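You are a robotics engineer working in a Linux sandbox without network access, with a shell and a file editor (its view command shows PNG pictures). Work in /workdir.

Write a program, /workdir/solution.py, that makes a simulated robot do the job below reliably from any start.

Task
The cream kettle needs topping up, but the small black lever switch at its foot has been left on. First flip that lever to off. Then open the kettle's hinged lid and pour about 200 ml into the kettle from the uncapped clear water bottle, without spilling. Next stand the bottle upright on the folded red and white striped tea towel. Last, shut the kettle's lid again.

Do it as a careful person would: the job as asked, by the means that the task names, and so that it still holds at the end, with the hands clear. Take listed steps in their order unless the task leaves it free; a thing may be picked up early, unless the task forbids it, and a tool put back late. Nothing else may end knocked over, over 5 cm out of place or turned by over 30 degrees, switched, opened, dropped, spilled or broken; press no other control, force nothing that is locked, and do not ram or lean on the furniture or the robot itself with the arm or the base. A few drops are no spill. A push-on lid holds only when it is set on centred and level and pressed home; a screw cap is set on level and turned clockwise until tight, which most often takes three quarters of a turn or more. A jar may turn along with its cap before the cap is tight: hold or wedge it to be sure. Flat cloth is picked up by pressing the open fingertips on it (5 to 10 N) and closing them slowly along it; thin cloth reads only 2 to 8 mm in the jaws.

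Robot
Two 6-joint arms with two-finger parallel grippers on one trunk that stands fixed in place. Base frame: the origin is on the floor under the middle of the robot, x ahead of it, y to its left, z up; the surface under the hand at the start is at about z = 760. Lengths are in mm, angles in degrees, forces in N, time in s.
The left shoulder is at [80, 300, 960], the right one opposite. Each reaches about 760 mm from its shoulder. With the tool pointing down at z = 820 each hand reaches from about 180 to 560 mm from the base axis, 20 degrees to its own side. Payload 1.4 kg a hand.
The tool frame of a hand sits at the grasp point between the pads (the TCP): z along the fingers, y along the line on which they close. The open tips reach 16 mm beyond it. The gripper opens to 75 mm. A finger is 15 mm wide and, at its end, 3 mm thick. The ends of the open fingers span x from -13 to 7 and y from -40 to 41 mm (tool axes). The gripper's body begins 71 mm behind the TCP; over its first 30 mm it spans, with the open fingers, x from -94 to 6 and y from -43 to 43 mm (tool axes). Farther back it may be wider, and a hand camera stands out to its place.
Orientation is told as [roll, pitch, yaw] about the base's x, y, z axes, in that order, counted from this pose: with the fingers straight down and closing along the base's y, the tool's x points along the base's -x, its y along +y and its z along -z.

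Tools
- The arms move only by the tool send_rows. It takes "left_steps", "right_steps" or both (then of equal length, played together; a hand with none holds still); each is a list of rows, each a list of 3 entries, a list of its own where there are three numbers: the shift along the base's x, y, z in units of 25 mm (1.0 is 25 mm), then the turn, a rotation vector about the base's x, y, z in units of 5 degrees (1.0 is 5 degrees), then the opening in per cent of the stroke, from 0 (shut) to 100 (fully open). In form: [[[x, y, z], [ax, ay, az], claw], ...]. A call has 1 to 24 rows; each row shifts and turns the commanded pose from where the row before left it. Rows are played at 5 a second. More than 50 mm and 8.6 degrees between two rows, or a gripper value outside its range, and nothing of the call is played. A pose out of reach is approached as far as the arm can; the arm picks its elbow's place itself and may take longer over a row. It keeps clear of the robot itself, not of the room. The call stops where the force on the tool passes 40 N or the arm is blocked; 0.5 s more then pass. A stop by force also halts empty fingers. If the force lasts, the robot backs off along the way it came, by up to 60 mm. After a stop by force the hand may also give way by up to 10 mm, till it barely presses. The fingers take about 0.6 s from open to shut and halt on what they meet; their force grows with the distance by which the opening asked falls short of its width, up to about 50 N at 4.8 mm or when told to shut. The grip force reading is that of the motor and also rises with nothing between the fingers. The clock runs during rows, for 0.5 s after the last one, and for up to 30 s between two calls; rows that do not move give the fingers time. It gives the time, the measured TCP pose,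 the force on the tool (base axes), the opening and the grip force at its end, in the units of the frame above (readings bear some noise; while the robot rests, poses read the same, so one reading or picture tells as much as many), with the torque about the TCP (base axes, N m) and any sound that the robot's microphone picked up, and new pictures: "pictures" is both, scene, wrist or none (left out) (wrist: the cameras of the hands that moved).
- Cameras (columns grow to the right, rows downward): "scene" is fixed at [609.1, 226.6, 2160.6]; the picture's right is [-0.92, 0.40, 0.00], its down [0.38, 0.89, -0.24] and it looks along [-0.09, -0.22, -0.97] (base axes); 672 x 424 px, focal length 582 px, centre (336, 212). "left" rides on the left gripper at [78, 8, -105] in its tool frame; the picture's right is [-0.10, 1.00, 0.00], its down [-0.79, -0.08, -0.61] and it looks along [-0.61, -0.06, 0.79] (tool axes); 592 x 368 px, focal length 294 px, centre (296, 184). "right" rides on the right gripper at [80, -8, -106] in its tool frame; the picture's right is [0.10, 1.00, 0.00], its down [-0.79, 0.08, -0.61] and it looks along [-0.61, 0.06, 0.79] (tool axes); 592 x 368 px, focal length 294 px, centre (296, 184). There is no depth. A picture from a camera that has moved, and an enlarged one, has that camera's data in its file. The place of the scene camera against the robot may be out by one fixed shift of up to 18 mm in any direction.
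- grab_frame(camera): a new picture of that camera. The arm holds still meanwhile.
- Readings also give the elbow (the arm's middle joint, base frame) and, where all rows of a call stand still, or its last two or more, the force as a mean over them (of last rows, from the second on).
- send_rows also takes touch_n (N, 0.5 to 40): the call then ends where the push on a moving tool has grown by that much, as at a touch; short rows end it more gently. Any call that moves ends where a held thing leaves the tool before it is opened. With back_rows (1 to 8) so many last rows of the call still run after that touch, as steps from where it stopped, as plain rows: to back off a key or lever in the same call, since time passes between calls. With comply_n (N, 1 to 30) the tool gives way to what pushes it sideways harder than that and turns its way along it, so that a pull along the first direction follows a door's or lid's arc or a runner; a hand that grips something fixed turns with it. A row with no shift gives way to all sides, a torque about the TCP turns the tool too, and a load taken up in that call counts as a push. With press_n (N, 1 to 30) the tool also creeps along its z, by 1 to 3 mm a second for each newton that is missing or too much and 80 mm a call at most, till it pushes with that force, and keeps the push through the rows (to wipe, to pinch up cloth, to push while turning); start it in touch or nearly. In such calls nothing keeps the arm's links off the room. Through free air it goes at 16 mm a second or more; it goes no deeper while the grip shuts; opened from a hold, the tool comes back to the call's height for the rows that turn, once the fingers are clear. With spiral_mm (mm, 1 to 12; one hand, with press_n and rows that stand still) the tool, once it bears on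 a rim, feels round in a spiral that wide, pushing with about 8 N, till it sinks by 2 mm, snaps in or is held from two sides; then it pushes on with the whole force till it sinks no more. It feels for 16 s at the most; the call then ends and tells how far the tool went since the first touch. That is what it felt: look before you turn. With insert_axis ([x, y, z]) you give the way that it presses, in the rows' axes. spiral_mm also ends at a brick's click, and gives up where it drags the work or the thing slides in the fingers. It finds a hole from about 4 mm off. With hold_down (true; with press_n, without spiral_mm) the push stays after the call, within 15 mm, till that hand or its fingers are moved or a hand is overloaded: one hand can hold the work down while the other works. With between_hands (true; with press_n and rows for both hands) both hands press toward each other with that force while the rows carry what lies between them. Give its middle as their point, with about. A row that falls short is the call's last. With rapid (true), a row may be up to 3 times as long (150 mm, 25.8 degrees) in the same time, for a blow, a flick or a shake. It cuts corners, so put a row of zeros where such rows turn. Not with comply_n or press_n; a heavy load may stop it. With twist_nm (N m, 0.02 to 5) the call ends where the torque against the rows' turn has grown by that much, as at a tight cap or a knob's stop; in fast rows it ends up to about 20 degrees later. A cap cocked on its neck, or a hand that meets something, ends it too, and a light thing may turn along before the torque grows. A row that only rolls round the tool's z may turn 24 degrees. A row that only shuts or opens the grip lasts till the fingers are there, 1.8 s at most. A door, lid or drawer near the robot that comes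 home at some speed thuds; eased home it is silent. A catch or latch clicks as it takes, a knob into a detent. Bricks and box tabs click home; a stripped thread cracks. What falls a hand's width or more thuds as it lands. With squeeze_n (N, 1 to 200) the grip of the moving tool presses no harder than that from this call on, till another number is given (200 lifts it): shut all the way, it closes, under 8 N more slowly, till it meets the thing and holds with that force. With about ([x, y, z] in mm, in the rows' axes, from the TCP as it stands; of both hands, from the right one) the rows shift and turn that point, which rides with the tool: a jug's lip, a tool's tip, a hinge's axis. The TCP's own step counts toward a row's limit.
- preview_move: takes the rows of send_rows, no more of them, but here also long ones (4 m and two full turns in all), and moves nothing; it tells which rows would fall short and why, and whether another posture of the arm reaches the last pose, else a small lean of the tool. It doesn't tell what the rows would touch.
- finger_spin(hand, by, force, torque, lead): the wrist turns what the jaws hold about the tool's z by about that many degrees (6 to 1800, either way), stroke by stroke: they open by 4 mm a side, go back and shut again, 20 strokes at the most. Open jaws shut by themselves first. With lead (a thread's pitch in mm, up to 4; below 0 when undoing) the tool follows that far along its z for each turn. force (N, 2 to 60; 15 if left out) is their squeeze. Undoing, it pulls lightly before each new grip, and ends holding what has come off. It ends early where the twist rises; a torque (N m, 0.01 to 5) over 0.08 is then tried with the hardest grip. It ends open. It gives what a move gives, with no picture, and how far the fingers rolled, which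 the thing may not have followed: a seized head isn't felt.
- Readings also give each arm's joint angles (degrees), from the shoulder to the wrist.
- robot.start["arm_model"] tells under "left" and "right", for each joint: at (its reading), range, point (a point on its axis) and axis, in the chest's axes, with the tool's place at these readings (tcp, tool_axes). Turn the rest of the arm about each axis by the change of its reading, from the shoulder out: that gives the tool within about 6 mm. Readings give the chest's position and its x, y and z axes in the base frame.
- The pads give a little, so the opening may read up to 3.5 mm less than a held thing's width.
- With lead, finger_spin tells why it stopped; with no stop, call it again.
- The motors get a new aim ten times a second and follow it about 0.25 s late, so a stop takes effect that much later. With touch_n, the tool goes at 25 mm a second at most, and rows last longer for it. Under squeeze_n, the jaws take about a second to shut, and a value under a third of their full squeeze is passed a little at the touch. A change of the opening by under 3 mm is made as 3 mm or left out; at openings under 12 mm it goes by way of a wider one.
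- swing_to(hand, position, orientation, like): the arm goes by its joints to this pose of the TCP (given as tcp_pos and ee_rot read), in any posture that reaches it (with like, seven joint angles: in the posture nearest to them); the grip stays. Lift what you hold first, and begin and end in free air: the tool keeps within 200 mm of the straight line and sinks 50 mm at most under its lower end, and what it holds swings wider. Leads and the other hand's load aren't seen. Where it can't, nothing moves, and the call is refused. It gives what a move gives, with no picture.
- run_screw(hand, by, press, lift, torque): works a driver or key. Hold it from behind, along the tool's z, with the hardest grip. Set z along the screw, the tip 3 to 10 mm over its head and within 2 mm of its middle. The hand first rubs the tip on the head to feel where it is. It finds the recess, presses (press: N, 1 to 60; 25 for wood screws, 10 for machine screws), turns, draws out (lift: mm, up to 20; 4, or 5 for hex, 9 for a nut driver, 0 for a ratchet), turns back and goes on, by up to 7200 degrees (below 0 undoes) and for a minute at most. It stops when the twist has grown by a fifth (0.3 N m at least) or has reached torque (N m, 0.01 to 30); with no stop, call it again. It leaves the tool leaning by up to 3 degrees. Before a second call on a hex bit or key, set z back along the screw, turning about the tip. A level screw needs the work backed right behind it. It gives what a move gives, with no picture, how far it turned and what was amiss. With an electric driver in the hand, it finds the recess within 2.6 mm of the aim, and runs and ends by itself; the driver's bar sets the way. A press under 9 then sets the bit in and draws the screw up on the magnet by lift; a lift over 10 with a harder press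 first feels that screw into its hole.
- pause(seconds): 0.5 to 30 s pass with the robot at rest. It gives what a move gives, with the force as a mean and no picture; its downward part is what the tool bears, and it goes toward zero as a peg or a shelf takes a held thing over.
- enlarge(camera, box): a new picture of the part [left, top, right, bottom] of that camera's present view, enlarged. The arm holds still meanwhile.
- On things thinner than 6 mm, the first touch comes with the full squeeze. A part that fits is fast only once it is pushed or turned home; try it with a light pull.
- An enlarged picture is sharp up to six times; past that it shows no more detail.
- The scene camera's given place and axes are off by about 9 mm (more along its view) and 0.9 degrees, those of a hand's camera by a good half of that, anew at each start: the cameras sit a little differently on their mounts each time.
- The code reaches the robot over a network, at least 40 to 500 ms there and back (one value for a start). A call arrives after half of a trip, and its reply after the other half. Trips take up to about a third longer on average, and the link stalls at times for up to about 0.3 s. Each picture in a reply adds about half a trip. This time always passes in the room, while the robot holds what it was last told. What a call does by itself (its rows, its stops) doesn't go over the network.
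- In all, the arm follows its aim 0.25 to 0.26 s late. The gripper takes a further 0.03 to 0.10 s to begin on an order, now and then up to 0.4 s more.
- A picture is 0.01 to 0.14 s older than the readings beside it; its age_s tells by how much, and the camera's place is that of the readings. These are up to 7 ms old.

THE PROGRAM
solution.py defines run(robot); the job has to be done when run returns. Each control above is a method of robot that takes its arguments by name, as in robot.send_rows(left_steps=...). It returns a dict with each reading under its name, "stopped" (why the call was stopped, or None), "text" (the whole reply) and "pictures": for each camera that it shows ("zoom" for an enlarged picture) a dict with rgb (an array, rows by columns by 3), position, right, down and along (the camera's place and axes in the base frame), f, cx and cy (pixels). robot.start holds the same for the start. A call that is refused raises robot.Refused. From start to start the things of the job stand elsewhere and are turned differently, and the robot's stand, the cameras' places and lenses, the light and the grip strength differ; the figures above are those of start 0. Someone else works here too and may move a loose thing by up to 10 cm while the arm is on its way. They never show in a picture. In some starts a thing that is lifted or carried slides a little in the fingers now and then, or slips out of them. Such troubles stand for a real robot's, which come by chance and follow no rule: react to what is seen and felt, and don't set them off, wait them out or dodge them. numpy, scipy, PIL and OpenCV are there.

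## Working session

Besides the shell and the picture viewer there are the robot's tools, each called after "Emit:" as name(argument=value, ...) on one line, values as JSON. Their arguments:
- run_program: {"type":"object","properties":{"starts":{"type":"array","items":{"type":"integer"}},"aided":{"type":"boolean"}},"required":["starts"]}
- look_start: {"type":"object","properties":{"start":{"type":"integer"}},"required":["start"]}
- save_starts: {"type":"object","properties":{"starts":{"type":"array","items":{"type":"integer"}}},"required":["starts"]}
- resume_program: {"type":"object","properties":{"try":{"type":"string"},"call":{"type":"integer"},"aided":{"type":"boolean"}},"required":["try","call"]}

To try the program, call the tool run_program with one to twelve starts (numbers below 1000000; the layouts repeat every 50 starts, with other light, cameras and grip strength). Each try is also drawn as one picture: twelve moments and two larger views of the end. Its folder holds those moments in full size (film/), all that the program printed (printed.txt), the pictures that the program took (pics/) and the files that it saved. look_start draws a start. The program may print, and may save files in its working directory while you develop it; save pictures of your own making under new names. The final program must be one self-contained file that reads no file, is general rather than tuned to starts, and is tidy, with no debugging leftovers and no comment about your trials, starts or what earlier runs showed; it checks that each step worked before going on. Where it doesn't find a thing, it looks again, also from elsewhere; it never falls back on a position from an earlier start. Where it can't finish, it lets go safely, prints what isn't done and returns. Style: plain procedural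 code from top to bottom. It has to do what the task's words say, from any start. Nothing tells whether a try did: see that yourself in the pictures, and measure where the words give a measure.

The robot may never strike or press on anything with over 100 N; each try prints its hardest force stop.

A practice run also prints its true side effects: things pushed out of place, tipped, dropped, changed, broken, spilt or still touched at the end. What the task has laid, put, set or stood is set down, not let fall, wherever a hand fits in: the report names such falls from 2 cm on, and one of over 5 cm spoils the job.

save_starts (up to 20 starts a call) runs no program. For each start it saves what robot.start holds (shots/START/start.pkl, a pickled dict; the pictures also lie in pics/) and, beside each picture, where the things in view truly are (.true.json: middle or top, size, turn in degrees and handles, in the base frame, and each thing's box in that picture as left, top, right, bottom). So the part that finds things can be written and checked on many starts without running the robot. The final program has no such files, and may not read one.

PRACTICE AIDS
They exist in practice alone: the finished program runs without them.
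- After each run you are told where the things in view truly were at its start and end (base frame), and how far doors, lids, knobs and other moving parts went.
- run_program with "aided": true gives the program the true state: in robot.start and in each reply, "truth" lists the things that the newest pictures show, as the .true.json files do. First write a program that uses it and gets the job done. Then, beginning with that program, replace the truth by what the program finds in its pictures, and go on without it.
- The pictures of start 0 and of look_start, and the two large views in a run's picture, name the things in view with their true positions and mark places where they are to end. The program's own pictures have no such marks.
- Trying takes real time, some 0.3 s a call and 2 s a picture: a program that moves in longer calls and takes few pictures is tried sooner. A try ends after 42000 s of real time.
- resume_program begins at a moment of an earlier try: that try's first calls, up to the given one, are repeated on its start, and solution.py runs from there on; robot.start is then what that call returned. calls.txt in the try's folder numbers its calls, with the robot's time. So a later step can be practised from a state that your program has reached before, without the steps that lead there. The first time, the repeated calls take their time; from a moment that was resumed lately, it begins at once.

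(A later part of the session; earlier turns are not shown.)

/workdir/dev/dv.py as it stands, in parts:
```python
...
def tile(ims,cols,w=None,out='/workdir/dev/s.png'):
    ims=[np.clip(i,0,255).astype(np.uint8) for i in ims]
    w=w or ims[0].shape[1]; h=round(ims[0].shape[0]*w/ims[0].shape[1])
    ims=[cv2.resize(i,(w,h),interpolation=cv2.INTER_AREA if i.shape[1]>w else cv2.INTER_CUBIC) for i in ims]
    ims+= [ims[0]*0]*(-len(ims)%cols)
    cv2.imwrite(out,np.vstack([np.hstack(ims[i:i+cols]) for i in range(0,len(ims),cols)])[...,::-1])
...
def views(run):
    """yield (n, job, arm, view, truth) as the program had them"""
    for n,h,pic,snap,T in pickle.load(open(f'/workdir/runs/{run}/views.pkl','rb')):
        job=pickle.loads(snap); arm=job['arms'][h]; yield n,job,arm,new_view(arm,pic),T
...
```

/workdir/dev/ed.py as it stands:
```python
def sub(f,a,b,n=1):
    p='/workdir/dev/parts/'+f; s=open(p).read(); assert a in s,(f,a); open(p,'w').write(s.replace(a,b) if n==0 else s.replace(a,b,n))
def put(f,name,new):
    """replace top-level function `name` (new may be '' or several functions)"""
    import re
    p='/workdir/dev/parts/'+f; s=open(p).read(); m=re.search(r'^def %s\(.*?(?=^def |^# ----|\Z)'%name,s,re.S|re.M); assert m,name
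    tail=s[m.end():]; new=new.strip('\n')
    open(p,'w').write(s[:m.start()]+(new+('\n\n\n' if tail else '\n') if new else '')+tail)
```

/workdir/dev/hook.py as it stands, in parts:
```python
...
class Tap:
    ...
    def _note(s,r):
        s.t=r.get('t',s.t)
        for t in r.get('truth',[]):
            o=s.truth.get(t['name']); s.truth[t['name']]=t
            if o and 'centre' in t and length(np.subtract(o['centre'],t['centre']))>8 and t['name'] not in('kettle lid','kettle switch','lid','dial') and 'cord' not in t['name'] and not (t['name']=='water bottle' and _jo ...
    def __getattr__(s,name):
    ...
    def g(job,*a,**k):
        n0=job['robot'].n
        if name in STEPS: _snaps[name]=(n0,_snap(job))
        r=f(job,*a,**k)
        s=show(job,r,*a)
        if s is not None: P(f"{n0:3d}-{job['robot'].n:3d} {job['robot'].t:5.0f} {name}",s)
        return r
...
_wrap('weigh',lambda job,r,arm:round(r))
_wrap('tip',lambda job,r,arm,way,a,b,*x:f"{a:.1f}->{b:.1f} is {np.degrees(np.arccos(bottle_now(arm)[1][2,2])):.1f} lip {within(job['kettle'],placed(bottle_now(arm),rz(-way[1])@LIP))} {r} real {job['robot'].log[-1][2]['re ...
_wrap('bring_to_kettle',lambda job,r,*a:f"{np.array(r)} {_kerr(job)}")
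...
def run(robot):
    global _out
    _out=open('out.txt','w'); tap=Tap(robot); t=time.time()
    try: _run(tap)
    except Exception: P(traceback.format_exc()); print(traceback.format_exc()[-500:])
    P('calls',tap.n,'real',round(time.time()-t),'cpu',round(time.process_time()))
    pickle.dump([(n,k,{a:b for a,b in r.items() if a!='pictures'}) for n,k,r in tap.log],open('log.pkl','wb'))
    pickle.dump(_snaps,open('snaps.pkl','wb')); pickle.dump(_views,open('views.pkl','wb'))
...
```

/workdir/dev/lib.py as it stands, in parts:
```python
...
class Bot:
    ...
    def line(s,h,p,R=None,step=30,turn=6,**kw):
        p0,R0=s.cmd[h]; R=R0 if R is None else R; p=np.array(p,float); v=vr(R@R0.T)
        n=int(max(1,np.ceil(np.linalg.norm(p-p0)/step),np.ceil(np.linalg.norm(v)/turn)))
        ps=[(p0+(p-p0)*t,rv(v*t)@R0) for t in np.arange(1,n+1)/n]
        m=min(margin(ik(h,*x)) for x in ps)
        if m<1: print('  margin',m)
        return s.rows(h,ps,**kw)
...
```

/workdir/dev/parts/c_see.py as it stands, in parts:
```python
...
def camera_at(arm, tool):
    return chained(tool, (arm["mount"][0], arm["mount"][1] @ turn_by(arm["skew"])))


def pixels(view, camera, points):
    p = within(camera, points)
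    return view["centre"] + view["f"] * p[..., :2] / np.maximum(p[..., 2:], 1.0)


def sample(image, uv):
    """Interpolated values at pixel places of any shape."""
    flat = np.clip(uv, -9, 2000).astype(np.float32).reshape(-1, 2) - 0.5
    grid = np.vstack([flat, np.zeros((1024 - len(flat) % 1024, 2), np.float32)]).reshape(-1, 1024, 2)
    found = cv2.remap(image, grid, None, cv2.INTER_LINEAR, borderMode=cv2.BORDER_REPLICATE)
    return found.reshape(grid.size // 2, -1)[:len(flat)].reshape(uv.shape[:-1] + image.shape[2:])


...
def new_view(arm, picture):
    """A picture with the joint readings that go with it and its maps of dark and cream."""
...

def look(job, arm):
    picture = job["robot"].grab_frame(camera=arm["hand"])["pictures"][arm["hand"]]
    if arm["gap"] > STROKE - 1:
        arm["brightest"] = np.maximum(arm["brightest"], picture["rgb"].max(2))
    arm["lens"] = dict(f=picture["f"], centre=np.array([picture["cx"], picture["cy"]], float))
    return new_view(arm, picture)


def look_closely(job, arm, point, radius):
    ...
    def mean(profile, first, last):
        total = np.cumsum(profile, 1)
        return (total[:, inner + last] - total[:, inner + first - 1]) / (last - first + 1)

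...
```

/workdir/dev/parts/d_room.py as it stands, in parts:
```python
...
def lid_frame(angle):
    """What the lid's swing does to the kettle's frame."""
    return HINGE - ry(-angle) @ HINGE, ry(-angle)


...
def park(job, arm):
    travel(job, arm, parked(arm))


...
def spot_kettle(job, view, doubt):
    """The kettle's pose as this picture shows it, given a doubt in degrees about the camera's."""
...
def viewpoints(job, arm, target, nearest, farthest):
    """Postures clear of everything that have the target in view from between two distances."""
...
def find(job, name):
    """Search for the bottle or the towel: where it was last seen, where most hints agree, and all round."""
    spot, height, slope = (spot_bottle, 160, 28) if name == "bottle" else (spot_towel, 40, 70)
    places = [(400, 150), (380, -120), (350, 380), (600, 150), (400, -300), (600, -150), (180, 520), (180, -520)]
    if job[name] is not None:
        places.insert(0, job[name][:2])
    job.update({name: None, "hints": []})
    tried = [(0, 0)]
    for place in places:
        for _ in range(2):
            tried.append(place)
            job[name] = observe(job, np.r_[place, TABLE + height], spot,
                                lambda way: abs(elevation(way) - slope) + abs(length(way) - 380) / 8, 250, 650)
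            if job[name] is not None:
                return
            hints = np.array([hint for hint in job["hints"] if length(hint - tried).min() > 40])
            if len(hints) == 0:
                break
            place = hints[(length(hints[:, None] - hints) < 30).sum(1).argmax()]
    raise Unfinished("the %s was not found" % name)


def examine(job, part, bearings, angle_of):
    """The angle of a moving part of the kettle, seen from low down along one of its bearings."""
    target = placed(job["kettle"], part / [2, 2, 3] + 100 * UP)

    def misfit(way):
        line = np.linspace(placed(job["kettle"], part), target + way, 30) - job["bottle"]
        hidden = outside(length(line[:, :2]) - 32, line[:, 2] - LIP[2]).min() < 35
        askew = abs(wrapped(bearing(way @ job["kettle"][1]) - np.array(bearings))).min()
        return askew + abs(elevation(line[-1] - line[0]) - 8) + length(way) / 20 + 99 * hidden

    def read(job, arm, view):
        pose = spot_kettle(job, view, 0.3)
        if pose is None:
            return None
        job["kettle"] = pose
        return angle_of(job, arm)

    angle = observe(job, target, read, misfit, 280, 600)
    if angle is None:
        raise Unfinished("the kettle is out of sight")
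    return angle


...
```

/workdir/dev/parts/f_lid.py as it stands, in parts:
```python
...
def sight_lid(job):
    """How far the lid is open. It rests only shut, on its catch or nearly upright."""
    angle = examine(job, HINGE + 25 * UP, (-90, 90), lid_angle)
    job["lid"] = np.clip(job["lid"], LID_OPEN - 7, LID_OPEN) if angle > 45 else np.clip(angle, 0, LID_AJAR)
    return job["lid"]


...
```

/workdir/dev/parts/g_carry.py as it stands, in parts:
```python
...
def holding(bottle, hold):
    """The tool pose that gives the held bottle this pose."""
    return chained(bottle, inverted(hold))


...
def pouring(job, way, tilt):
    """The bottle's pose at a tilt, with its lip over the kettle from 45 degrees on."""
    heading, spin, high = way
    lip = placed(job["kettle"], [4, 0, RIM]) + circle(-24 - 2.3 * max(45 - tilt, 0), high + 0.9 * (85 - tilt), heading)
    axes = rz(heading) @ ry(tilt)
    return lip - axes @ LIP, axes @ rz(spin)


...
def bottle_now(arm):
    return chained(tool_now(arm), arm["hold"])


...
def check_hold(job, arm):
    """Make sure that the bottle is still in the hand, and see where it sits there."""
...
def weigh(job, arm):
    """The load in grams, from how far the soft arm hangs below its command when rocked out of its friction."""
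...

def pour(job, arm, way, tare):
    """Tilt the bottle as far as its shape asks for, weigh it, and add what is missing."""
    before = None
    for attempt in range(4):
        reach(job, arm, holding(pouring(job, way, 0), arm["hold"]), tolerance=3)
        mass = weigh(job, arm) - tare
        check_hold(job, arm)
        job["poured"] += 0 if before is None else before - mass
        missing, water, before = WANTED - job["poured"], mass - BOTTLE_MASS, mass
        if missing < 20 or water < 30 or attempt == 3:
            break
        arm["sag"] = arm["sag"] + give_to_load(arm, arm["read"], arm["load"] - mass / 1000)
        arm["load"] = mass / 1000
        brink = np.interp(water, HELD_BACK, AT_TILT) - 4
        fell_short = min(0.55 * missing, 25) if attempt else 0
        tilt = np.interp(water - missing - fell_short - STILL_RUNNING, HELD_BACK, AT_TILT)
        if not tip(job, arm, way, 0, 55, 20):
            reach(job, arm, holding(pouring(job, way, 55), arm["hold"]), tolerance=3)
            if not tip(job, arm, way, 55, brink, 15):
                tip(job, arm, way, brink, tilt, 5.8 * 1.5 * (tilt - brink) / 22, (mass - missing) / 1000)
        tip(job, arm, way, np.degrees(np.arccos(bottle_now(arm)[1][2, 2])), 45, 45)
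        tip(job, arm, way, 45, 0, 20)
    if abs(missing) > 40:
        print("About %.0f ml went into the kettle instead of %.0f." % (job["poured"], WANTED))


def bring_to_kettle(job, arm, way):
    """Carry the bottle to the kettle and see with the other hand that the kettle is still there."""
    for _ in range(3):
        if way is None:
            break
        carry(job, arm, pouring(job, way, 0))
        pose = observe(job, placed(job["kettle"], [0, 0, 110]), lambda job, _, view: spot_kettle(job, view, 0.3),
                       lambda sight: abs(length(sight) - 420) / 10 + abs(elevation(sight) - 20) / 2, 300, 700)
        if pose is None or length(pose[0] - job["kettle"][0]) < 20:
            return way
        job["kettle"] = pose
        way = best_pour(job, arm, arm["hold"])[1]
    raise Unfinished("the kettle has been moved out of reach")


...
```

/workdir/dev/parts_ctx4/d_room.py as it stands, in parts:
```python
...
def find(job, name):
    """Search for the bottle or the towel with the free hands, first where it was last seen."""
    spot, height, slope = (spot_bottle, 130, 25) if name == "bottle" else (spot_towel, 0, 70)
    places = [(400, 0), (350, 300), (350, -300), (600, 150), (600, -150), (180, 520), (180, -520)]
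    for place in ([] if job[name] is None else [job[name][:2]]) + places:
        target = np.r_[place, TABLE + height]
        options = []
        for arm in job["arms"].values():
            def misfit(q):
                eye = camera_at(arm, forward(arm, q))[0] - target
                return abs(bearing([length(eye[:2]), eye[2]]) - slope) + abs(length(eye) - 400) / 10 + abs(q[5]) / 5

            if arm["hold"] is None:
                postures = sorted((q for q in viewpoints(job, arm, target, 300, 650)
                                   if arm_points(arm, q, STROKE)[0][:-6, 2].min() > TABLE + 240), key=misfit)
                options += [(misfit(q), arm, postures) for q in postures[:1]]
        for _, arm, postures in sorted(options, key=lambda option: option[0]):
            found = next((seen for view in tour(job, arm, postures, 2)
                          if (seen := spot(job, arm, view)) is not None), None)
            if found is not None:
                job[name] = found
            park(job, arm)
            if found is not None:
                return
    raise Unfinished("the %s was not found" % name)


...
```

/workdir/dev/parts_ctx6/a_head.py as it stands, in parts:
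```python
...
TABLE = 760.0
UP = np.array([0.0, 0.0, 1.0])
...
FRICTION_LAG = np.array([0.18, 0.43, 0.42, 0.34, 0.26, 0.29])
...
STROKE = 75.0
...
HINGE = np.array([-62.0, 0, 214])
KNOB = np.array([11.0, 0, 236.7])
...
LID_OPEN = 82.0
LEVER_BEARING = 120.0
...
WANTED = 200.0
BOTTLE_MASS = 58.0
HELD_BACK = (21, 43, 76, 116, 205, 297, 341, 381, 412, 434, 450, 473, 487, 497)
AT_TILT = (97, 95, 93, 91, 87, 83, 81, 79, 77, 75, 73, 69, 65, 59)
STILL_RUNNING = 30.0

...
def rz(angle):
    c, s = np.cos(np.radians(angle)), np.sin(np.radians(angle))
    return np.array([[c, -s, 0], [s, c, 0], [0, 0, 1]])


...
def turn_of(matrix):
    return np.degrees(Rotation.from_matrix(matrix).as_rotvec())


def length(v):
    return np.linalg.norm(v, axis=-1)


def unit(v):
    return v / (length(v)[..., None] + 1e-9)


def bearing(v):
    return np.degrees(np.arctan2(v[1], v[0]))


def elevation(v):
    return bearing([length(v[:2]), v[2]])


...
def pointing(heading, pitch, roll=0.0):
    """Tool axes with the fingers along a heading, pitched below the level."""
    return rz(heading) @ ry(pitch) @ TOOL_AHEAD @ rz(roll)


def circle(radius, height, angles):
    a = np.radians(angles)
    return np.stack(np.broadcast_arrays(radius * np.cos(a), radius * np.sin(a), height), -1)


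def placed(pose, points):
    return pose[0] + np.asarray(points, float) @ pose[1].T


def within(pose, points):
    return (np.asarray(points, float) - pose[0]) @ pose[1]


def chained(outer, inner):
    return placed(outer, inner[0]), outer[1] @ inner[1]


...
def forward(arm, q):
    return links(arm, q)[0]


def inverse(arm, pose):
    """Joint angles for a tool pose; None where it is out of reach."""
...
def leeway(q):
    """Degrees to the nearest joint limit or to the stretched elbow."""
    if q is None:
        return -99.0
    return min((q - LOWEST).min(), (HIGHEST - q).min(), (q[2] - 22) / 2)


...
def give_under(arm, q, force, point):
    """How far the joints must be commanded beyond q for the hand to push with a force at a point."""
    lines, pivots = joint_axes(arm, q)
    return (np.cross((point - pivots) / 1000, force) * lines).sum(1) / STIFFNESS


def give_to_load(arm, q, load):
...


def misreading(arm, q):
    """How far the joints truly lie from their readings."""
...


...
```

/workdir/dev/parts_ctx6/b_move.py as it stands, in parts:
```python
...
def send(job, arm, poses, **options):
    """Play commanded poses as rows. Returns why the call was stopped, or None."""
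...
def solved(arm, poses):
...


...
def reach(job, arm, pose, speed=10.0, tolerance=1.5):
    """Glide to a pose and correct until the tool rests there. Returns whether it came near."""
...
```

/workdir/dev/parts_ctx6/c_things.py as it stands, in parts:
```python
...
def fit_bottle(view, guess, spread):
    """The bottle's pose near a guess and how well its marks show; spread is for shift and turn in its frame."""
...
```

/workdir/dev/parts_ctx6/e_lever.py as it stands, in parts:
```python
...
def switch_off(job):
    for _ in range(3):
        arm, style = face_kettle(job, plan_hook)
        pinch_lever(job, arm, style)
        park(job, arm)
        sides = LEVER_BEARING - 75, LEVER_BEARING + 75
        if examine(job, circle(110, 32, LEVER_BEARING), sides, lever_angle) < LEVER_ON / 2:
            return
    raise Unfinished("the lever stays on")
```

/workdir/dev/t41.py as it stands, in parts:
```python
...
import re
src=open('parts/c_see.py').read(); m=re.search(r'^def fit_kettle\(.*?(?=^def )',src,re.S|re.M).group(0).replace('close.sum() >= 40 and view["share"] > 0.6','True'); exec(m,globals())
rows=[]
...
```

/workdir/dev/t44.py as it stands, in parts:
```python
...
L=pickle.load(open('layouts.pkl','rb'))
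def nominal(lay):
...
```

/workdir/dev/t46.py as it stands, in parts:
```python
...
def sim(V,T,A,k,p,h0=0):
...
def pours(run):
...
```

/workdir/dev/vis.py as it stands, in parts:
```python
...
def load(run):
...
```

View /workdir/dev/s.png

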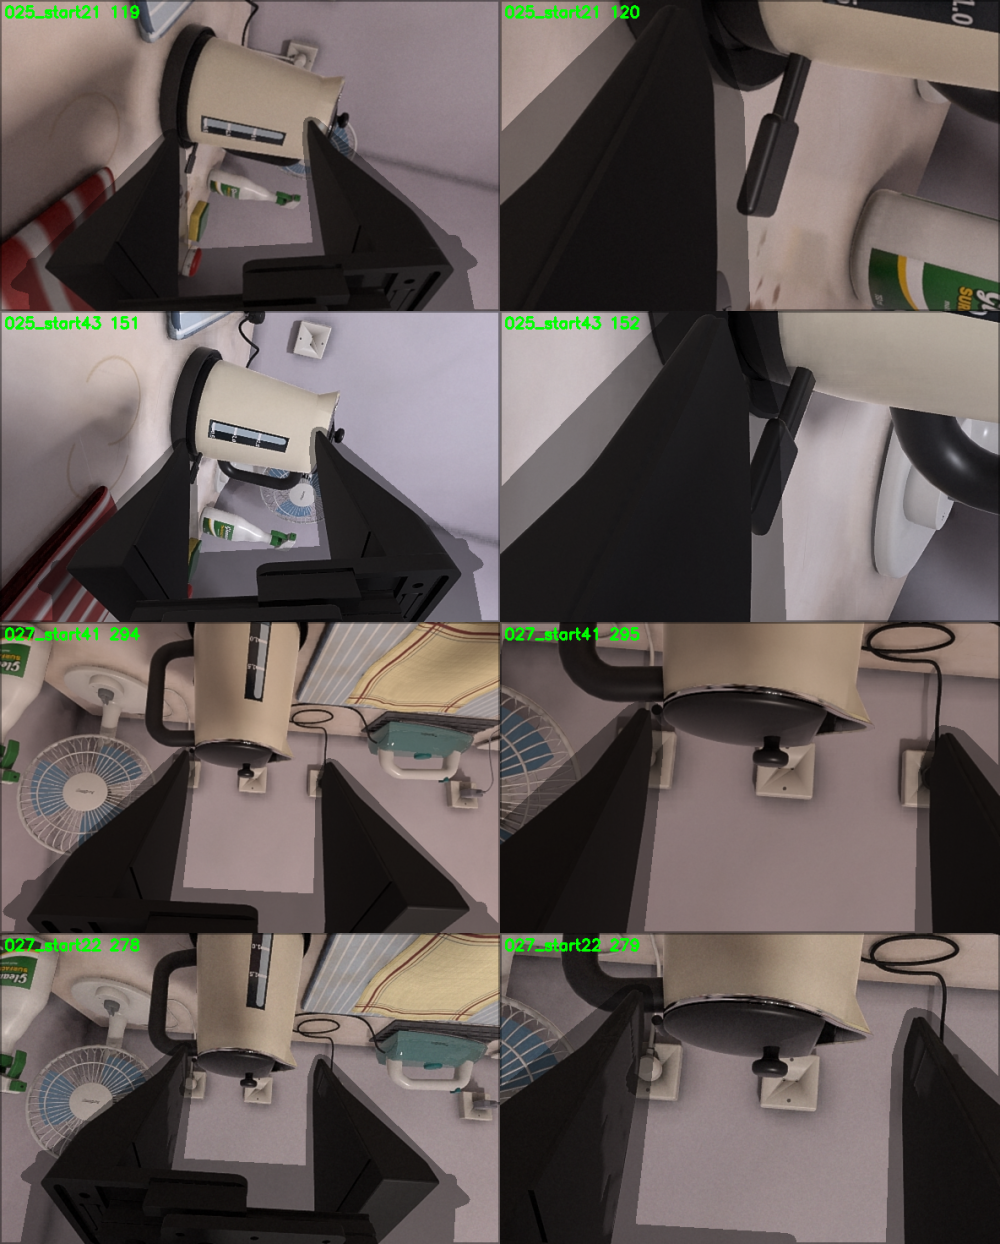

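```bash
cd /workdir/dev && export OMP_NUM_THREADS=1 && python3 - <<'E'
from ed import *
put('c_see.py','look','''
def look(job, arm):
    view = new_view(arm, job["robot"].grab_frame(camera=arm["hand"])["pictures"][arm["hand"]])
    if arm["gap"] > STROKE - 1:
        arm["brightest"] = np.maximum(arm["brightest"], view["rgb"].max(2))
        arm["lens"] = dict(f=view["f"], centre=view["centre"], free=cv2.blur(view["free"], (25, 25)))
    return view
''')
put('d_room.py','observe','''
def observe(job, target, marks, read, misfit, nearest, farthest):
    """Look at a place with the free hands until read makes something of a picture; else return None.

    The fingers should not hide the marks. misfit rates the way from the place to the camera.
    """
    options = []
    for arm in job["arms"].values():
        def cost(q):
            camera = camera_at(arm, forward(arm, q))
            shown = sample(arm["lens"]["free"], pixels(arm["lens"], camera, marks))
            return misfit(camera[0] - target) + abs(q[5]) / 5 + 60 * (1 - shown.min())

        if arm["hold"] is None:
            postures = sorted(viewpoints(job, arm, target, nearest, farthest), key=cost)
            options += [(cost(q), arm, postures) for q in postures[:1]]
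    for _, arm, postures in sorted(options, key=lambda option: option[0]):
        readings = (read(job, arm, view) for view in tour(job, arm, postures, 2))
        found = next((reading for reading in readings if reading is not None), None)
        park(job, arm)
        if found is not None:
            return found
    return None
''')
sub('d_room.py','''            job[name] = observe(job, np.r_[place, TABLE + height], spot,
''','''            target = np.r_[place, TABLE + height]
            job[name] = observe(job, target, [target], spot,
''')
sub('d_room.py','''def examine(job, part, bearings, angle_of):
    """The angle of a moving part of the kettle, seen from low down along one of its bearings."""
    target = placed(job["kettle"], part / [2, 2, 3] + 100 * UP)
''','''def examine(job, marks, bearings, angle_of):
    """The angle of the kettle's part that moves between the marks, seen from low down along one of the bearings."""
    part = np.mean(marks, 0)
    target = placed(job["kettle"], part * [0.7, 0.7, 0.35] + 80 * UP)
''')
sub('d_room.py','observe(job, target, read, misfit, 280, 600)','observe(job, target, placed(job["kettle"], marks), read, misfit, 280, 600)')
sub('f_lid.py','''    angle = examine(job, HINGE + 25 * UP, (-90, 90), lid_angle)
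''','''    marks = [placed(lid_frame(angle), KNOB + [x, 0, 0]) for angle in (0, LID_OPEN) for x in (-30, 20)]
    angle = examine(job, marks, (-90, 90), lid_angle)
''')
sub('e_lever.py','examine(job, circle(110, 32, LEVER_BEARING), sides, lever_angle)','examine(job, circle(125, np.array([22, 42]), LEVER_BEARING), sides, lever_angle)')
sub('g_carry.py','''        pose = observe(job, placed(job["kettle"], [0, 0, 110]), lambda job, _, view: spot_kettle(job, view, 0.3),
''','''        middle = placed(job["kettle"], [0, 0, 110])
        pose = observe(job, middle, [middle], lambda job, _, view: spot_kettle(job, view, 0.3),
''')
E
cat > t57.py <<'E'
# predicted quality of examine viewpoints for all layouts
from t44 import *
import dv
for n,job,arm,v,T in views('027_start2'):
    if v['f']<330 and arm['gap']>74: LENS=globals().setdefault('LENS',{}); LENS[arm['hand']]=dict(f=v['f'],centre=v['centre'],free=cv2.blur(v['free'],(25,25)))
class Got(Exception): pass
def tour(job,arm,postures,count): raise Got(arm,postures[0])
dv.tour=tour
for lay in L[::3]+[l for l in L if l[0] in(3,17,32)]:
    job=nominal(lay); out=[]
    for h,a in job['arms'].items(): a['lens']=LENS[h]
    for name,lid,b in(('lever',0,'bottle'),('lid',82,'bottle'),('lid',82,'towel')):
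        job['lid']=lid; job['bottle']=job[b]
        marks=circle(125,np.array([22,42]),LEVER_BEARING) if name=='lever' else [placed(lid_frame(angle), KNOB + [x, 0, 0]) for angle in (0, LID_OPEN) for x in (-30, 20)]
        try: examine(job,marks,(45,195) if name=='lever' else(-90,90),None)
        except Got as g:
            a,q=g.args; cam=camera_at(a,forward(a,q)); e=within(job['kettle'],cam[0]); fr=sample(a['lens']['free'],pixels(a['lens'],cam,placed(job['kettle'],marks)))
            out.append(f"{name} {a['hand'][0]} b{bearing(e):.0f} d{length(e[:2]):.0f} z{e[2]:.0f} free{fr.min():.2f} roll{q[5]:.0f}")
    print(lay[0],' | '.join(out))
E
python3 t57.py
```

```text
0 lever l b56 d470 z300 free1.00 roll9 | lid r b97 d391 z300 free0.93 roll-28 | lid r b97 d391 z300 free0.93 roll-28
3 lever l b68 d305 z220 free1.00 roll-19 | lid r b107 d565 z300 free1.00 roll1 | lid r b107 d565 z300 free1.00 roll1
6 lever l b58 d401 z220 free1.00 roll9 | lid r b95 d387 z300 free0.91 roll-5 | lid r b97 d489 z300 free1.00 roll37
9 lever l b56 d471 z300 free1.00 roll-2 | lid r b96 d394 z300 free0.94 roll-0 | lid r b102 d459 z390 free1.00 roll2
12 lever l b47 d316 z140 free1.00 roll28 | lid l b92 d272 z300 free1.00 roll-83 | lid l b92 d272 z300 free1.00 roll-83
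15 lever l b53 d360 z140 free1.00 roll11 | lid r b98 d439 z300 free1.00 roll20 | lid l b95 d316 z300 free1.00 roll-93
18 lever l b57 d321 z300 free1.00 roll13 | lid r b102 d451 z300 free1.00 roll-10 | lid r b95 d387 z300 free0.91 roll-5
21 lever l b61 d364 z140 free1.00 roll6 | lid r b95 d436 z300 free1.00 roll-6 | lid r b101 d500 z300 free1.00 roll-9
24 lever l b64 d377 z140 free1.00 roll4 | lid l b92 d272 z300 free1.00 roll-83 | lid l b92 d272 z300 free1.00 roll-83
27 lever l b65 d297 z220 free1.00 roll7 | lid l b92 d272 z300 free1.00 roll-83 | lid l b92 d272 z300 free1.00 roll-83
30 lever l b54 d311 z140 free1.00 roll13 | lid r b95 d493 z300 free1.00 roll0 | lid r b95 d493 z300 free1.00 roll0
33 lever l b64 d377 z140 free1.00 roll4 | lid l b92 d272 z300 free1.00 roll-83 | lid l b92 d272 z300 free1.00 roll-83
36 lever l b74 d335 z140 free1.00 roll-10 | lid r b95 d493 z300 free1.00 roll0 | lid r b97 d391 z300 free0.93 roll-28
39 lever l b78 d415 z140 free1.00 roll-25 | lid r b95 d443 z300 free1.00 roll0 | lid r b95 d443 z390 free1.00 roll0
42 lever l b58 d401 z140 free1.00 roll8 | lid r b95 d387 z300 free0.91 roll-5 | lid r b102 d451 z300 free1.00 roll-10
45 lever l b36 d337 z140 free1.00 roll-4 | lid r b87 d399 z300 free0.94 roll-14 | lid r b87 d399 z300 free0.94 roll-14
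48 lever l b61 d364 z220 free1.00 roll7 | lid r b95 d436 z300 free1.00 roll-6 | lid l b93 d266 z300 free1.00 roll-85
3 lever l b68 d305 z220 free1.00 roll-19 | lid r b107 d565 z300 free1.00 roll1 | lid r b107 d565 z300 free1.00 roll1
17 lever l b62 d336 z140 free0.98 roll0 | lid r b95 d470 z300 free1.00 roll-19 | lid r b95 d470 z300 free1.00 roll-19
32 lever r b73 d378 z140 free1.00 roll8 | lid r b87 d399 z300 free0.94 roll-14 | lid r b87 d399 z300 free0.94 roll-14
```

```bash
cd /workdir/dev && export OMP_NUM_THREADS=1 && cat > t58.py <<'E'
# water level before / after, rectified on the plane through the bottle's axis
from dv import *
def strips(run):
    got={}
    for n,job,arm,v,T in views(run):
        b=T.get('water bottle') or None
        if v['f']<330 or arm['hold'] is not None or job['bottle'] is not None and False: continue
        e=v['camera'][0]; ray=v['camera'][1]@np.r_[(np.array(v['rgb'].shape[1::-1])/2-v['centre'])/v['f'],1]
        key='after' if job['poured']>0 else 'before'
        cand=[h for h in job['hints']]
        lev=TABLE+(17 if key=='after' else 0)
        t=(lev+130-e[2])/ray[2]
        if not 150<t<700: continue
        aim=e+t*ray
        if job['kettle'] is not None and length((aim-job['kettle'][0])[:2])<150: continue
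        p,sh=fit_bottle(v,(aim-130*UP,rz(bearing(aim-e))),[25,8,3,.5,.5,0])
        el=-elevation(aim-e)
        if sh[0]>.4 and sh[1]+sh[2]>.25 and (key not in got or abs(el-25)<got[key][0]): got[key]=(abs(el-25),v,p)
    out=[]
    for key in('before','after'):
        if key not in got: out.append(np.zeros((645,240,3),np.uint8)); continue
        _,v,p=got[key]; side=np.cross(UP,unit((p[0]-v['camera'][0])*[1,1,0]))
        u,z=np.meshgrid(np.arange(240)/3-40,215-np.arange(645)/3)
        im=sample(v['rgb'],pixels(v,v['camera'],p[0]+u[...,None]*side+z[...,None]*p[1][:,2])); im=np.clip((im-im.mean())*1.6+140,0,255).astype(np.uint8).copy()
        for h in range(0,215,5):
            y=int((215-h)*3); cv2.line(im,(0,y),(14 if h%10==0 else 7,y),(255,0,0),1); cv2.line(im,(239,y),(225 if h%10==0 else 232,y),(255,0,0),1)
            if h%20==0: cv2.putText(im,str(h),(0,y-2),0,.35,(200,0,0),1)
        cv2.putText(im,run[4:]+' '+key,(30,15),0,.5,(0,120,0),2); out.append(im)
    return out
ims=sum([strips(r) for r in sys.argv[1:]],[]); tile(ims,6,240)
E
python3 t58.py 027_start2 027_start41 027_start7 027_start22 027_start35 027_start6
```

```text
(no output)
```

View /workdir/dev/s.png

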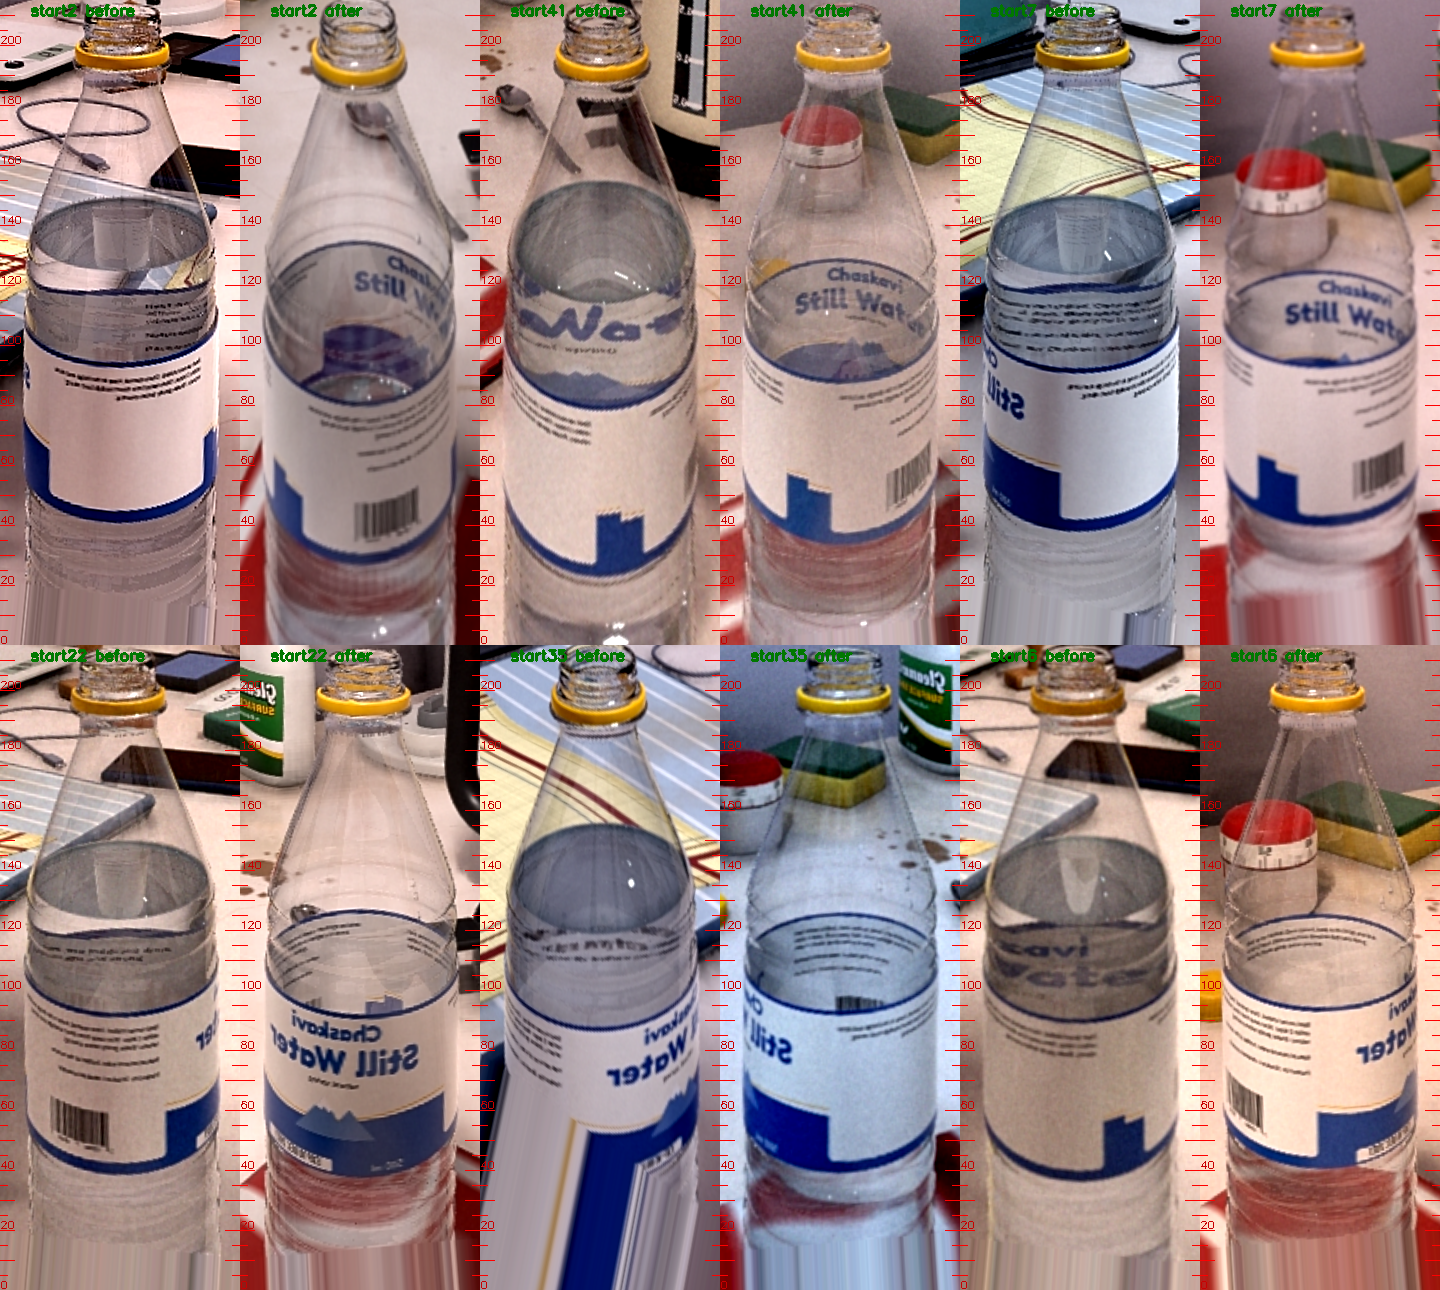

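```bash
cd /workdir/dev && cat t46.py t47.py | head -70; cat > t59.py <<'E'
import pickle,re,glob,numpy as np
for f in sorted(glob.glob('/workdir/runs/02[57]_*/out.txt')):
    s=open(f).read(); m=re.search(r'(\d+)-\s*(\d+)\s+\d+ tip (7\d\.\d)->(\d\d\.\d) is (\S+)',s)
    if not m: continue
    L=pickle.load(open(f.replace('out.txt','log.pkl'),'rb')); a,b=int(m[1]),int(m[2])
    w=[int(x) for x in re.findall(r'weigh (-?\d+)',s)]; k=[i for i,x in enumerate(w) if x>150][0]
    rows=lambda i:len([v for k,v in L[i][1].items() if 'steps' in k][0])
    lat=np.median([L[i][2]['t']-L[i-1][2]['t']-0.2*rows(i)-.5 for i in range(20,len(L)) if L[i][0]=='send_rows' and 't' in L[i-1][2] and L[i-1][0]=='send_rows'])
    way=re.findall(r'bring_to_kettle (\[.*?\])',s)[-1]
    print(f[14:25],way,m[3],m[4],m[5],'w',w[k-1:k+3],'poured',w[k]-w[k+1],'left',w[k+1]-w[k-1]-58,'lat %.2f'%lat,[(rows(i),round(L[i][2]['t']-L[i-1][2]['t']-.2*rows(i),2)) for i in range(a+1,b+2)])
E
python3 t59.py
```

```text
from dv import *
import re
HH=pickle.load(open('hh.pkl','rb'))
def head(V,th):
    if th<55: return -9
    i=np.clip(th-55,0,44.99); a=int(i); f=i-a; v=np.arange(HH.shape[1])
    return (1-f)*np.interp(V,v,HH[a])+f*np.interp(V,v,HH[a+1])
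def sim(V,T,A,k,p,h0=0):
    for t in np.arange(T[0],T[-1],.04):
        V-=k*max(head(V,np.interp(t,T,A))-h0,0)**p*.04
    return V
def pours(run):
    L=pickle.load(open(f'/workdir/runs/{run}/log.pkl','rb')); out=[]; cur=None; W=[]
    for l in open(f'/workdir/runs/{run}/out.txt'):
        m=re.match(r'\s*(\d+)-\s*(\d+)\s+\d+ tip ([\d.]+)->([\d.]+) is ([\d.]+)',l)
        if m:
            a,b=int(m[1]),int(m[2]); s,e,i=map(float,m.groups()[2:])
            if s==0: cur=[[],[]]; out.append(cur); last=i; continue
            for c in range(a+1,b+1):
                r=L[c]; n=len(list(r[1].values())[0]); t1=r[2]['t']; t0=t1-.5-n*.2+.25; u=np.linspace(0,1,11)
                f0,f1=(c-a-1)/(b-a),(c-a)/(b-a)
                cur[0]+=list(t0+u*n*.2); cur[1]+=list(last+(i-last)*(f0+(f1-f0)*u*u*(3-2*u)))
            last=i
        m=re.search(r'weigh (-?\d+)',l)
        if m: W.append(int(m[1]))
    return out,W
if __name__=='__main__':
  from scipy.optimize import brentq
  print('sign',head(300,90),head(300,70))
  D={s:pours(f'025_start{s}') for s in (47,20,4,21,37,43)}
  for s,(P,W) in D.items(): print(s,W,[ (round(p[0][-1]-p[0][0],1)) for p in P], np.round(np.array(P[0][0])[::5]-P[0][0][0],1), np.round(P[0][1][::5]))
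from t46 import *
from scipy.optimize import brentq
D={s:pours(f'025_start{s}') for s in (47,20,4,21,37,43)}
T0=[505,510.5,511.3,513.1,513.9,515.6,516.6,518.4,519.2,520.6,528,529.5,531]; A0=[60,71.6,71.6,74.8,74.8,78,78,81,81,83,83,75,60]
for p,ks in((1.5,(.5,1,1.5,2,3)),(2,(.2,.4,.6,1)),(2.5,(.05,.1,.2,.4))):
  for k in ks:
    out=[]
    for s,(P,W) in D.items():
        off=70 if s==37 else 0
        for i,(T,A) in enumerate(P):
            try: out.append(brentq(lambda d:sim(W[i]-58+off,T,np.array(A)+d,k,p)-(W[i+1]-58+off),-9,6))
            except ValueError: out.append(np.nan)
    print(p,k,np.array(out),'start0',round(417-sim(417,T0,A0,k,p)))
025_start20 [303.8  75.   75. ] 74.8 89.3 89.6 w [232] poured 209 left -58 lat 0.10 [(24, 0.8), (10, 0.6)]
025_start21 [301.9  90.   75. ] 75.3 89.7 89.9 w [237] poured 196 left -58 lat 0.10 [(24, 0.6), (10, 0.6)]
025_start37 [302.8  60.   60. ] 78.8 93.3 93.4 w [83] poured 277 left -58 lat 0.20 [(24, 0.6), (11, 0.7)]
025_start4/ [302.6  90.   75. ] 75.4 89.7 89.8 w [232] poured 200 left -58 lat 0.30 [(24, 0.7), (10, 0.8)]
025_start43 [304.  60.  60.] 73.3 88.3 88.2 w [] poured 129 left 6 lat 0.30 [(24, 0.7), (10, 0.8)]
025_start47 [303.  60.  60.] 74.7 89.2 89.3 w [244] poured 200 left -58 lat 0.20 [(13, 0.7), (13, 0.7), (10, 0.8)]
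027_start16 [301.4  90.   75. ] 74.8 89.3 89.3 w [24, 466, 272] poured 194 left 190 lat 0.10 [(24, 0.6), (10, 0.8)]
027_start2/ [301.6  60.   60. ] 75.0 89.4 89.6 w [12, 452, 232] poured 220 left 162 lat 0.40 [(24, 0.9), (10, 0.8)]
027_start22 [312.8  60.   60. ] 74.8 89.3 89.6 w [18, 461, 271] poured 190 left 195 lat 0.10 [(24, 0.6), (10, 0.6)]
027_start35 [302.  90.  75.] 74.7 89.2 89.4 w [1, 445, 238] poured 207 left 179 lat 0.20 [(13, 0.7), (13, 0.7), (10, 0.7)]
027_start41 [259.6  75.   75. ] 74.9 89.4 90.1 w [27, 467, 240] poured 227 left 155 lat 0.30 [(13, 0.8), (13, 0.7), (10, 0.9)]
027_start6/ [304.  60.  60.] 75.1 89.5 89.7 w [24, 461, 266] poured 195 left 184 lat 0.20 [(24, 0.7), (10, 0.6)]
027_start7/ [302.1  90.   75. ] 75.2 89.6 90.3 w [13, 448, 259] poured 189 left 188 lat 0.10 [(24, 0.6), (10, 0.6)]
```

```bash
cd /workdir/dev && export OMP_NUM_THREADS=1 && cat > t60.py <<'E'
from t46 import *
from scipy.optimize import brentq
D=[]
for r in ['025_start20','025_start21','025_start4','025_start47']+[f'027_start{s}' for s in(2,6,7,16,22,35,41)]:
    P,W=pours(r)
    if r.startswith('027'): k=[i for i,x in enumerate(W) if x>150][0]; W=[W[k]-W[k-1],W[k+1]-W[k-1]]
    D.append((P[0],W[0]-58,W[1]-58))
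def profile(V,tilt,rise=15,dwell=7):
    b=np.interp(V,HELD_BACK,AT_TILT)-3; u=np.arange(rise+1)/rise
    A=np.r_[b+(tilt-b)*np.sin(u*np.pi/2),[tilt]*dwell,tilt-2,tilt-6,tilt-6,60]; return np.arange(len(A))*.2,A+0.25
for p,ks in((1.5,(.4,.7,1,1.5,2.5)),(2,(.15,.25,.4,.7))):
  for k in ks:
    f=lambda d:np.array([sim(V0,T,np.array(A)+d,k,p)-V1 for (T,A),V0,V1 in D])
    d=brentq(lambda d:f(d).mean(),-6,8)
    new=[]
    for V in(330,382,430):
        for miss in(200,):
            T,A=profile(V,np.interp(V-miss-30,HELD_BACK,AT_TILT)); new.append(V-sim(V,T,A+d,k,p))
    print(p,k,'d %.2f'%d,'sd %.1f'%f(d).std(),f(d).round(),'new',np.round(new))
E
python3 t60.py
```

```text
1.5 0.4 d 7.96 sd 8.4 [ 13.  -0.   0.  -9.  17.  -0. -12.  -6.  -7.  -0.   4.] new [209. 209. 207.]
1.5 0.7 d 4.95 sd 8.6 [ 12.  -1.  -0.  -6.  16.  -1. -15.  -6.  -8.   3.   6.] new [216. 214. 212.]
1.5 1 d 3.40 sd 9.0 [ 11.  -2.  -1.  -3.  16.  -2. -17.  -6. -10.   5.   8.] new [218. 216. 213.]
1.5 1.5 d 1.96 sd 9.6 [ 10.  -3.  -1.  -1.  15.  -3. -19.  -6. -11.   7.  10.] new [218. 216. 213.]
1.5 2.5 d 0.62 sd 10.3 [  9.  -4.  -1.   1.  16.  -4. -21.  -6. -12.   9.  12.] new [216. 214. 212.]
2 0.15 d 5.56 sd 9.0 [ 11.  -2.  -1.  -3.  16.  -2. -17.  -6. -10.   5.   9.] new [217. 216. 213.]
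2 0.25 d 3.72 sd 9.5 [ 10.  -3.  -1.  -1.  15.  -3. -18.  -6. -11.   7.  10.] new [218. 216. 214.]
2 0.4 d 2.36 sd 10.0 [  9.  -3.  -1.   1.  15.  -3. -20.  -6. -12.   8.  11.] new [217. 216. 213.]
2 0.7 d 1.13 sd 10.5 [  9.  -4.  -0.   1.  16.  -4. -21.  -5. -12.   9.  12.] new [216. 214. 211.]
```

```bash
cd /workdir/dev && export OMP_NUM_THREADS=1 && python3 - <<'E'
from ed import *
put('b_move.py','follow','''
def eased(arm, commands, speed):
    """The rows, call by call, that ease in and out along a chain of joint commands."""
    fine = np.array([a + t * (b - a) for a, b in zip(commands, commands[1:]) for t in (0, .25, .5, .75)]
                    + [commands[-1]])
    poses = [forward(arm, q) for q in fine]
    steps = [max(length(b[0] - a[0]), 5.8 * length(turn_of(b[1] @ a[1].T))) + 1e-6
             for a, b in zip(poses, poses[1:])]
    run = np.r_[0, np.cumsum(steps)]
    calls = int(np.ceil(1.5 * run[-1] / speed / 23))
    count = int(np.ceil(1.5 * run[-1] / speed / calls)) + 1
    t = np.arange(1, count + 1) / count
    marks = run[-1] * (np.arange(calls)[:, None] + t * t * (3 - 2 * t)) / calls
    return np.stack([np.interp(marks, run, column) for column in fine.T], -1)


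def follow(job, arm, path, speed=40.0, push=None, load=None):
    """Move through true joint angles, with the commands ahead of the friction.

    speed is the longest row in mm; with None each posture is one row. push is the force to end with
    where the hand is in touch with something; such a move learns nothing about the joints' sag. load
    is the mass that the hand bears at the end. Returns why the move was stopped, or None.
    """
    wanted = np.array([arm["read"]] + [q - misreading(arm, q) - arm["slack"] for q in path])
    ways, way = [arm["way"]], arm["way"]
    for step in np.diff(wanted, axis=0):
        way = np.clip(way + step / 0.2, -1, 1)
        ways.append(way)
    commands = wanted + arm["sag"] + FRICTION_LAG * np.array(ways)
    loads = np.linspace(arm["load"], arm["load"] if load is None else load, len(commands))[1:]
    commands[1:] += [give_to_load(arm, q, mass) for q, mass in zip(path, loads)]
    arm["load"] = loads[-1]
    extra = np.zeros(6) if push is None else give_under(arm, path[-1], push, forward(arm, path[-1])[0])
    commands += np.linspace(arm["extra"], extra, len(commands))
    commands[0] = inverse(arm["told"], arm["aim"])
    for rows in [commands[1:]] if speed is None else eased(arm, commands, speed):
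        stopped = send(job, arm, [forward(arm["told"], q) for q in rows])
        if stopped:
            arm.update(sag=np.zeros(6), way=np.zeros(6), extra=np.zeros(6))
            return stopped
    arm["way"], arm["extra"] = way, extra
    if push is None:
        arm["sag"] = np.clip(arm["sag"] + 0.7 * (wanted[-1] - arm["read"]), -8, 8)
    return None
''')
put('g_carry.py','tip','''
def tip(job, arm, way, tilts, speed, load=None):
    path = solved(arm, [holding(pouring(job, way, tilt), arm["hold"]) for tilt in tilts])
    return follow(job, arm, path, speed, load=load)


def pour_once(job, arm, way, water, amount):
    """Tilt the bottle as far as its shape asks for, and raise it again.

    All the flow falls within one call, so the network's delay adds nothing to it.
    """
    brink = np.interp(water, HELD_BACK, AT_TILT) - 3
    tilt = np.interp(water - amount - STILL_RUNNING, HELD_BACK, AT_TILT)
    tilts = np.r_[brink + (tilt - brink) * np.sin(np.radians(np.arange(6, 91, 6))), [tilt] * 7, tilt - 2, tilt - 6]
    if not tip(job, arm, way, np.arange(3, 56, 4), 20):
        reach(job, arm, holding(pouring(job, way, 55), arm["hold"]), tolerance=3)
        if not tip(job, arm, way, np.linspace(55, brink, 7)[1:], 15):
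            tip(job, arm, way, tilts, None, arm["load"] - amount / 1000)
    tilt = np.degrees(np.arccos(bottle_now(arm)[1][2, 2]))
    tip(job, arm, way, np.linspace(tilt, 0, 20)[1:], 30)
''')
put('g_carry.py','pour','''
def pour(job, arm, way, tare):
    """Pour, weigh the bottle, and add what is missing."""
    before = None
    for attempt in range(4):
        reach(job, arm, holding(pouring(job, way, 0), arm["hold"]), tolerance=3)
        mass = weigh(job, arm) - tare
        check_hold(job, arm)
        job["poured"] += 0 if before is None else before - mass
        missing, water, before = WANTED - job["poured"], mass - BOTTLE_MASS, mass
        if missing < 22 or water < 30 or attempt == 3:
            break
        arm["sag"] = arm["sag"] + give_to_load(arm, arm["read"], arm["load"] - mass / 1000)
        arm["load"] = mass / 1000
        fell_short = min(0.55 * missing, 25) if attempt else 0
        pour_once(job, arm, way, water, missing + fell_short)
    if abs(missing) > 40:
        print("About %.0f ml went into the kettle instead of %.0f." % (job["poured"], WANTED))
''')
sub('a_head.py','STILL_RUNNING = 30.0','STILL_RUNNING = 14.0')
s=open('hook.py').read().replace('''lambda job,r,arm,way,a,b,*x:f"{a:.1f}->{b:.1f} is''','''lambda job,r,arm,way,a,*x:f"{a[0]:.1f}->{max(a[1:]):.1f}->{a[-1]:.1f} is'''); open('hook.py','w').write(s)
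E
cat > t61.py <<'E'
from t46 import *
def profile(V,tilt,rise=15,dwell=7):
    b=np.interp(V,HELD_BACK,AT_TILT)-3; u=np.arange(rise+1)/rise
    A=np.r_[b+(tilt-b)*np.sin(u*np.pi/2),[tilt]*dwell,tilt-2,tilt-6,tilt-6,60]; return np.arange(len(A))*.2,A+0.25
for p,k,d in((1.5,1,3.4),(1.5,2.5,.62),(2,.7,1.13)):
  for off in(-2,-1.5,-3):
    out=[]
    for c in (0,.55,1):
      V=382; T,A=profile(V,np.interp(V-200-14,HELD_BACK,AT_TILT)); V1=sim(V,T,A+d+off,k,p); m=200-(V-V1)
      T,A=profile(V1,np.interp(V1-m-c*m-14,HELD_BACK,AT_TILT)); V2=sim(V1,T,A+d+off,k,p); out.append(round(V-V2))
    print(p,k,off,round(V-V1),out)
E
python3 t61.py
```

```text
1.5 1 -2 163 [206, 220, 232]
1.5 1 -1.5 172 [218, 228, 237]
1.5 1 -3 143 [183, 205, 224]
1.5 2.5 -2 154 [173, 194, 212]
1.5 2.5 -1.5 165 [185, 201, 214]
1.5 2.5 -3 132 [150, 181, 210]
2 0.7 -2 153 [173, 193, 211]
2 0.7 -1.5 164 [184, 199, 213]
2 0.7 -3 130 [149, 180, 209]
```

```bash
cd /workdir/dev && export OMP_NUM_THREADS=1 && sed -i 's/min(0.55 \* missing, 25)/min(0.45 * missing, 25)/' parts/g_carry.py && cat > t62.py <<'E'
from t44 import *
def kp(job,heading,angle,pitch,depth):
    axes=pointing(heading,pitch); return chained(job['kettle'],chained(lid_frame(angle),(KNOB+axes@[6,0,depth],axes)))
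for lay in L:
    if lay[0] not in(32,17): continue
    job=nominal(lay); print(lay[:5])
    for h,a in job['arms'].items():
        for depth in(6,-6):
            res=[]
            for hd in range(-180,180,15):
                best=-1
                for pitch in(3,):
                    top=-1
                    for ang in range(0,86,3):
                        if leeway(inverse(a,kp(job,hd,ang,pitch,depth)))<0: break
                        top=ang
                    best=max(best,top)
                if best>=0: res.append((hd,best))
            print(h,depth,res)
        for ang in(60,70,82):
            b=max((leeway(inverse(a,kp(job,hd,ang,p,-6))),hd,p) for hd in range(-180,180,5) for p in range(-5,60,5)); print('  ',ang,np.round(b))
E
python3 t62.py; grep -h "kettle lid" ../runs/0*/out.txt | head -3; ls ../runs | sed 's/_start.*//' | uniq -c | tr '\n' ' '
```

```text
(17, array([643.8, 134.2, 760. ]), 135.0, array([284., 148., 760.]), array([ 513., -127.,  777.]))
left 6 [(-180, 33), (-165, 36), (-150, 39), (-135, 42), (-120, 42), (-105, 39), (-90, 36), (150, 12), (165, 24)]
left -6 [(-180, 33), (-165, 39), (-150, 42), (-135, 42), (-120, 42), (-105, 39), (-90, 36), (150, 12), (165, 24)]
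   60 [-99. 175.  55.]
   70 [-99. 175.  55.]
   82 [-99. 175.  55.]
right 6 [(-120, 18), (-105, 42), (-90, 66), (-75, 54)]
right -6 [(-135, 0), (-120, 27), (-105, 54), (-90, 84), (-75, 84), (-60, 6)]
   60 [ 15. -85.  -5.]
   70 [ 14. -85.  -5.]
   82 [ 13. -85.  -5.]
(32, array([713.8,  63.2, 760. ]), 135.0, array([329.,  54., 760.]), array([ 448., -115.,  777.]))
left 6 [(-180, 15), (-165, 21), (-150, 21), (-135, 21), (-120, 15), (-105, 0), (165, 9)]
left -6 [(-180, 18), (-165, 21), (-150, 24), (-135, 21), (-120, 18), (-105, 3), (165, 9)]
   60 [-99. 175.  55.]
   70 [-99. 175.  55.]
   82 [-99. 175.  55.]
right 6 [(-120, 6), (-105, 15), (-90, 9)]
right -6 [(-120, 15), (-105, 27), (-90, 24)]
   60 [-99. 175.  55.]
   70 [-99. 175.  55.]
   82 [-99. 175.  55.]
     kettle lid 0.1 [702.0, -140.0, 874.0] 0 -90.0 47
     kettle lid 0.1 [702.0, -140.0, 874.0] 0 -90.0 50
     kettle lid 0.1 [701.0, -141.0, 874.0] 1 -89.0 54
      1 002       1 005       1 006       3 007       4 008       1 009       1 010       2 011       1 012       1 013       1 014       1 015       1 016       1 017       1 018       1 019       1 020       1 021       2 022       3 023       6 024       8 025       1 026       8 027 
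```

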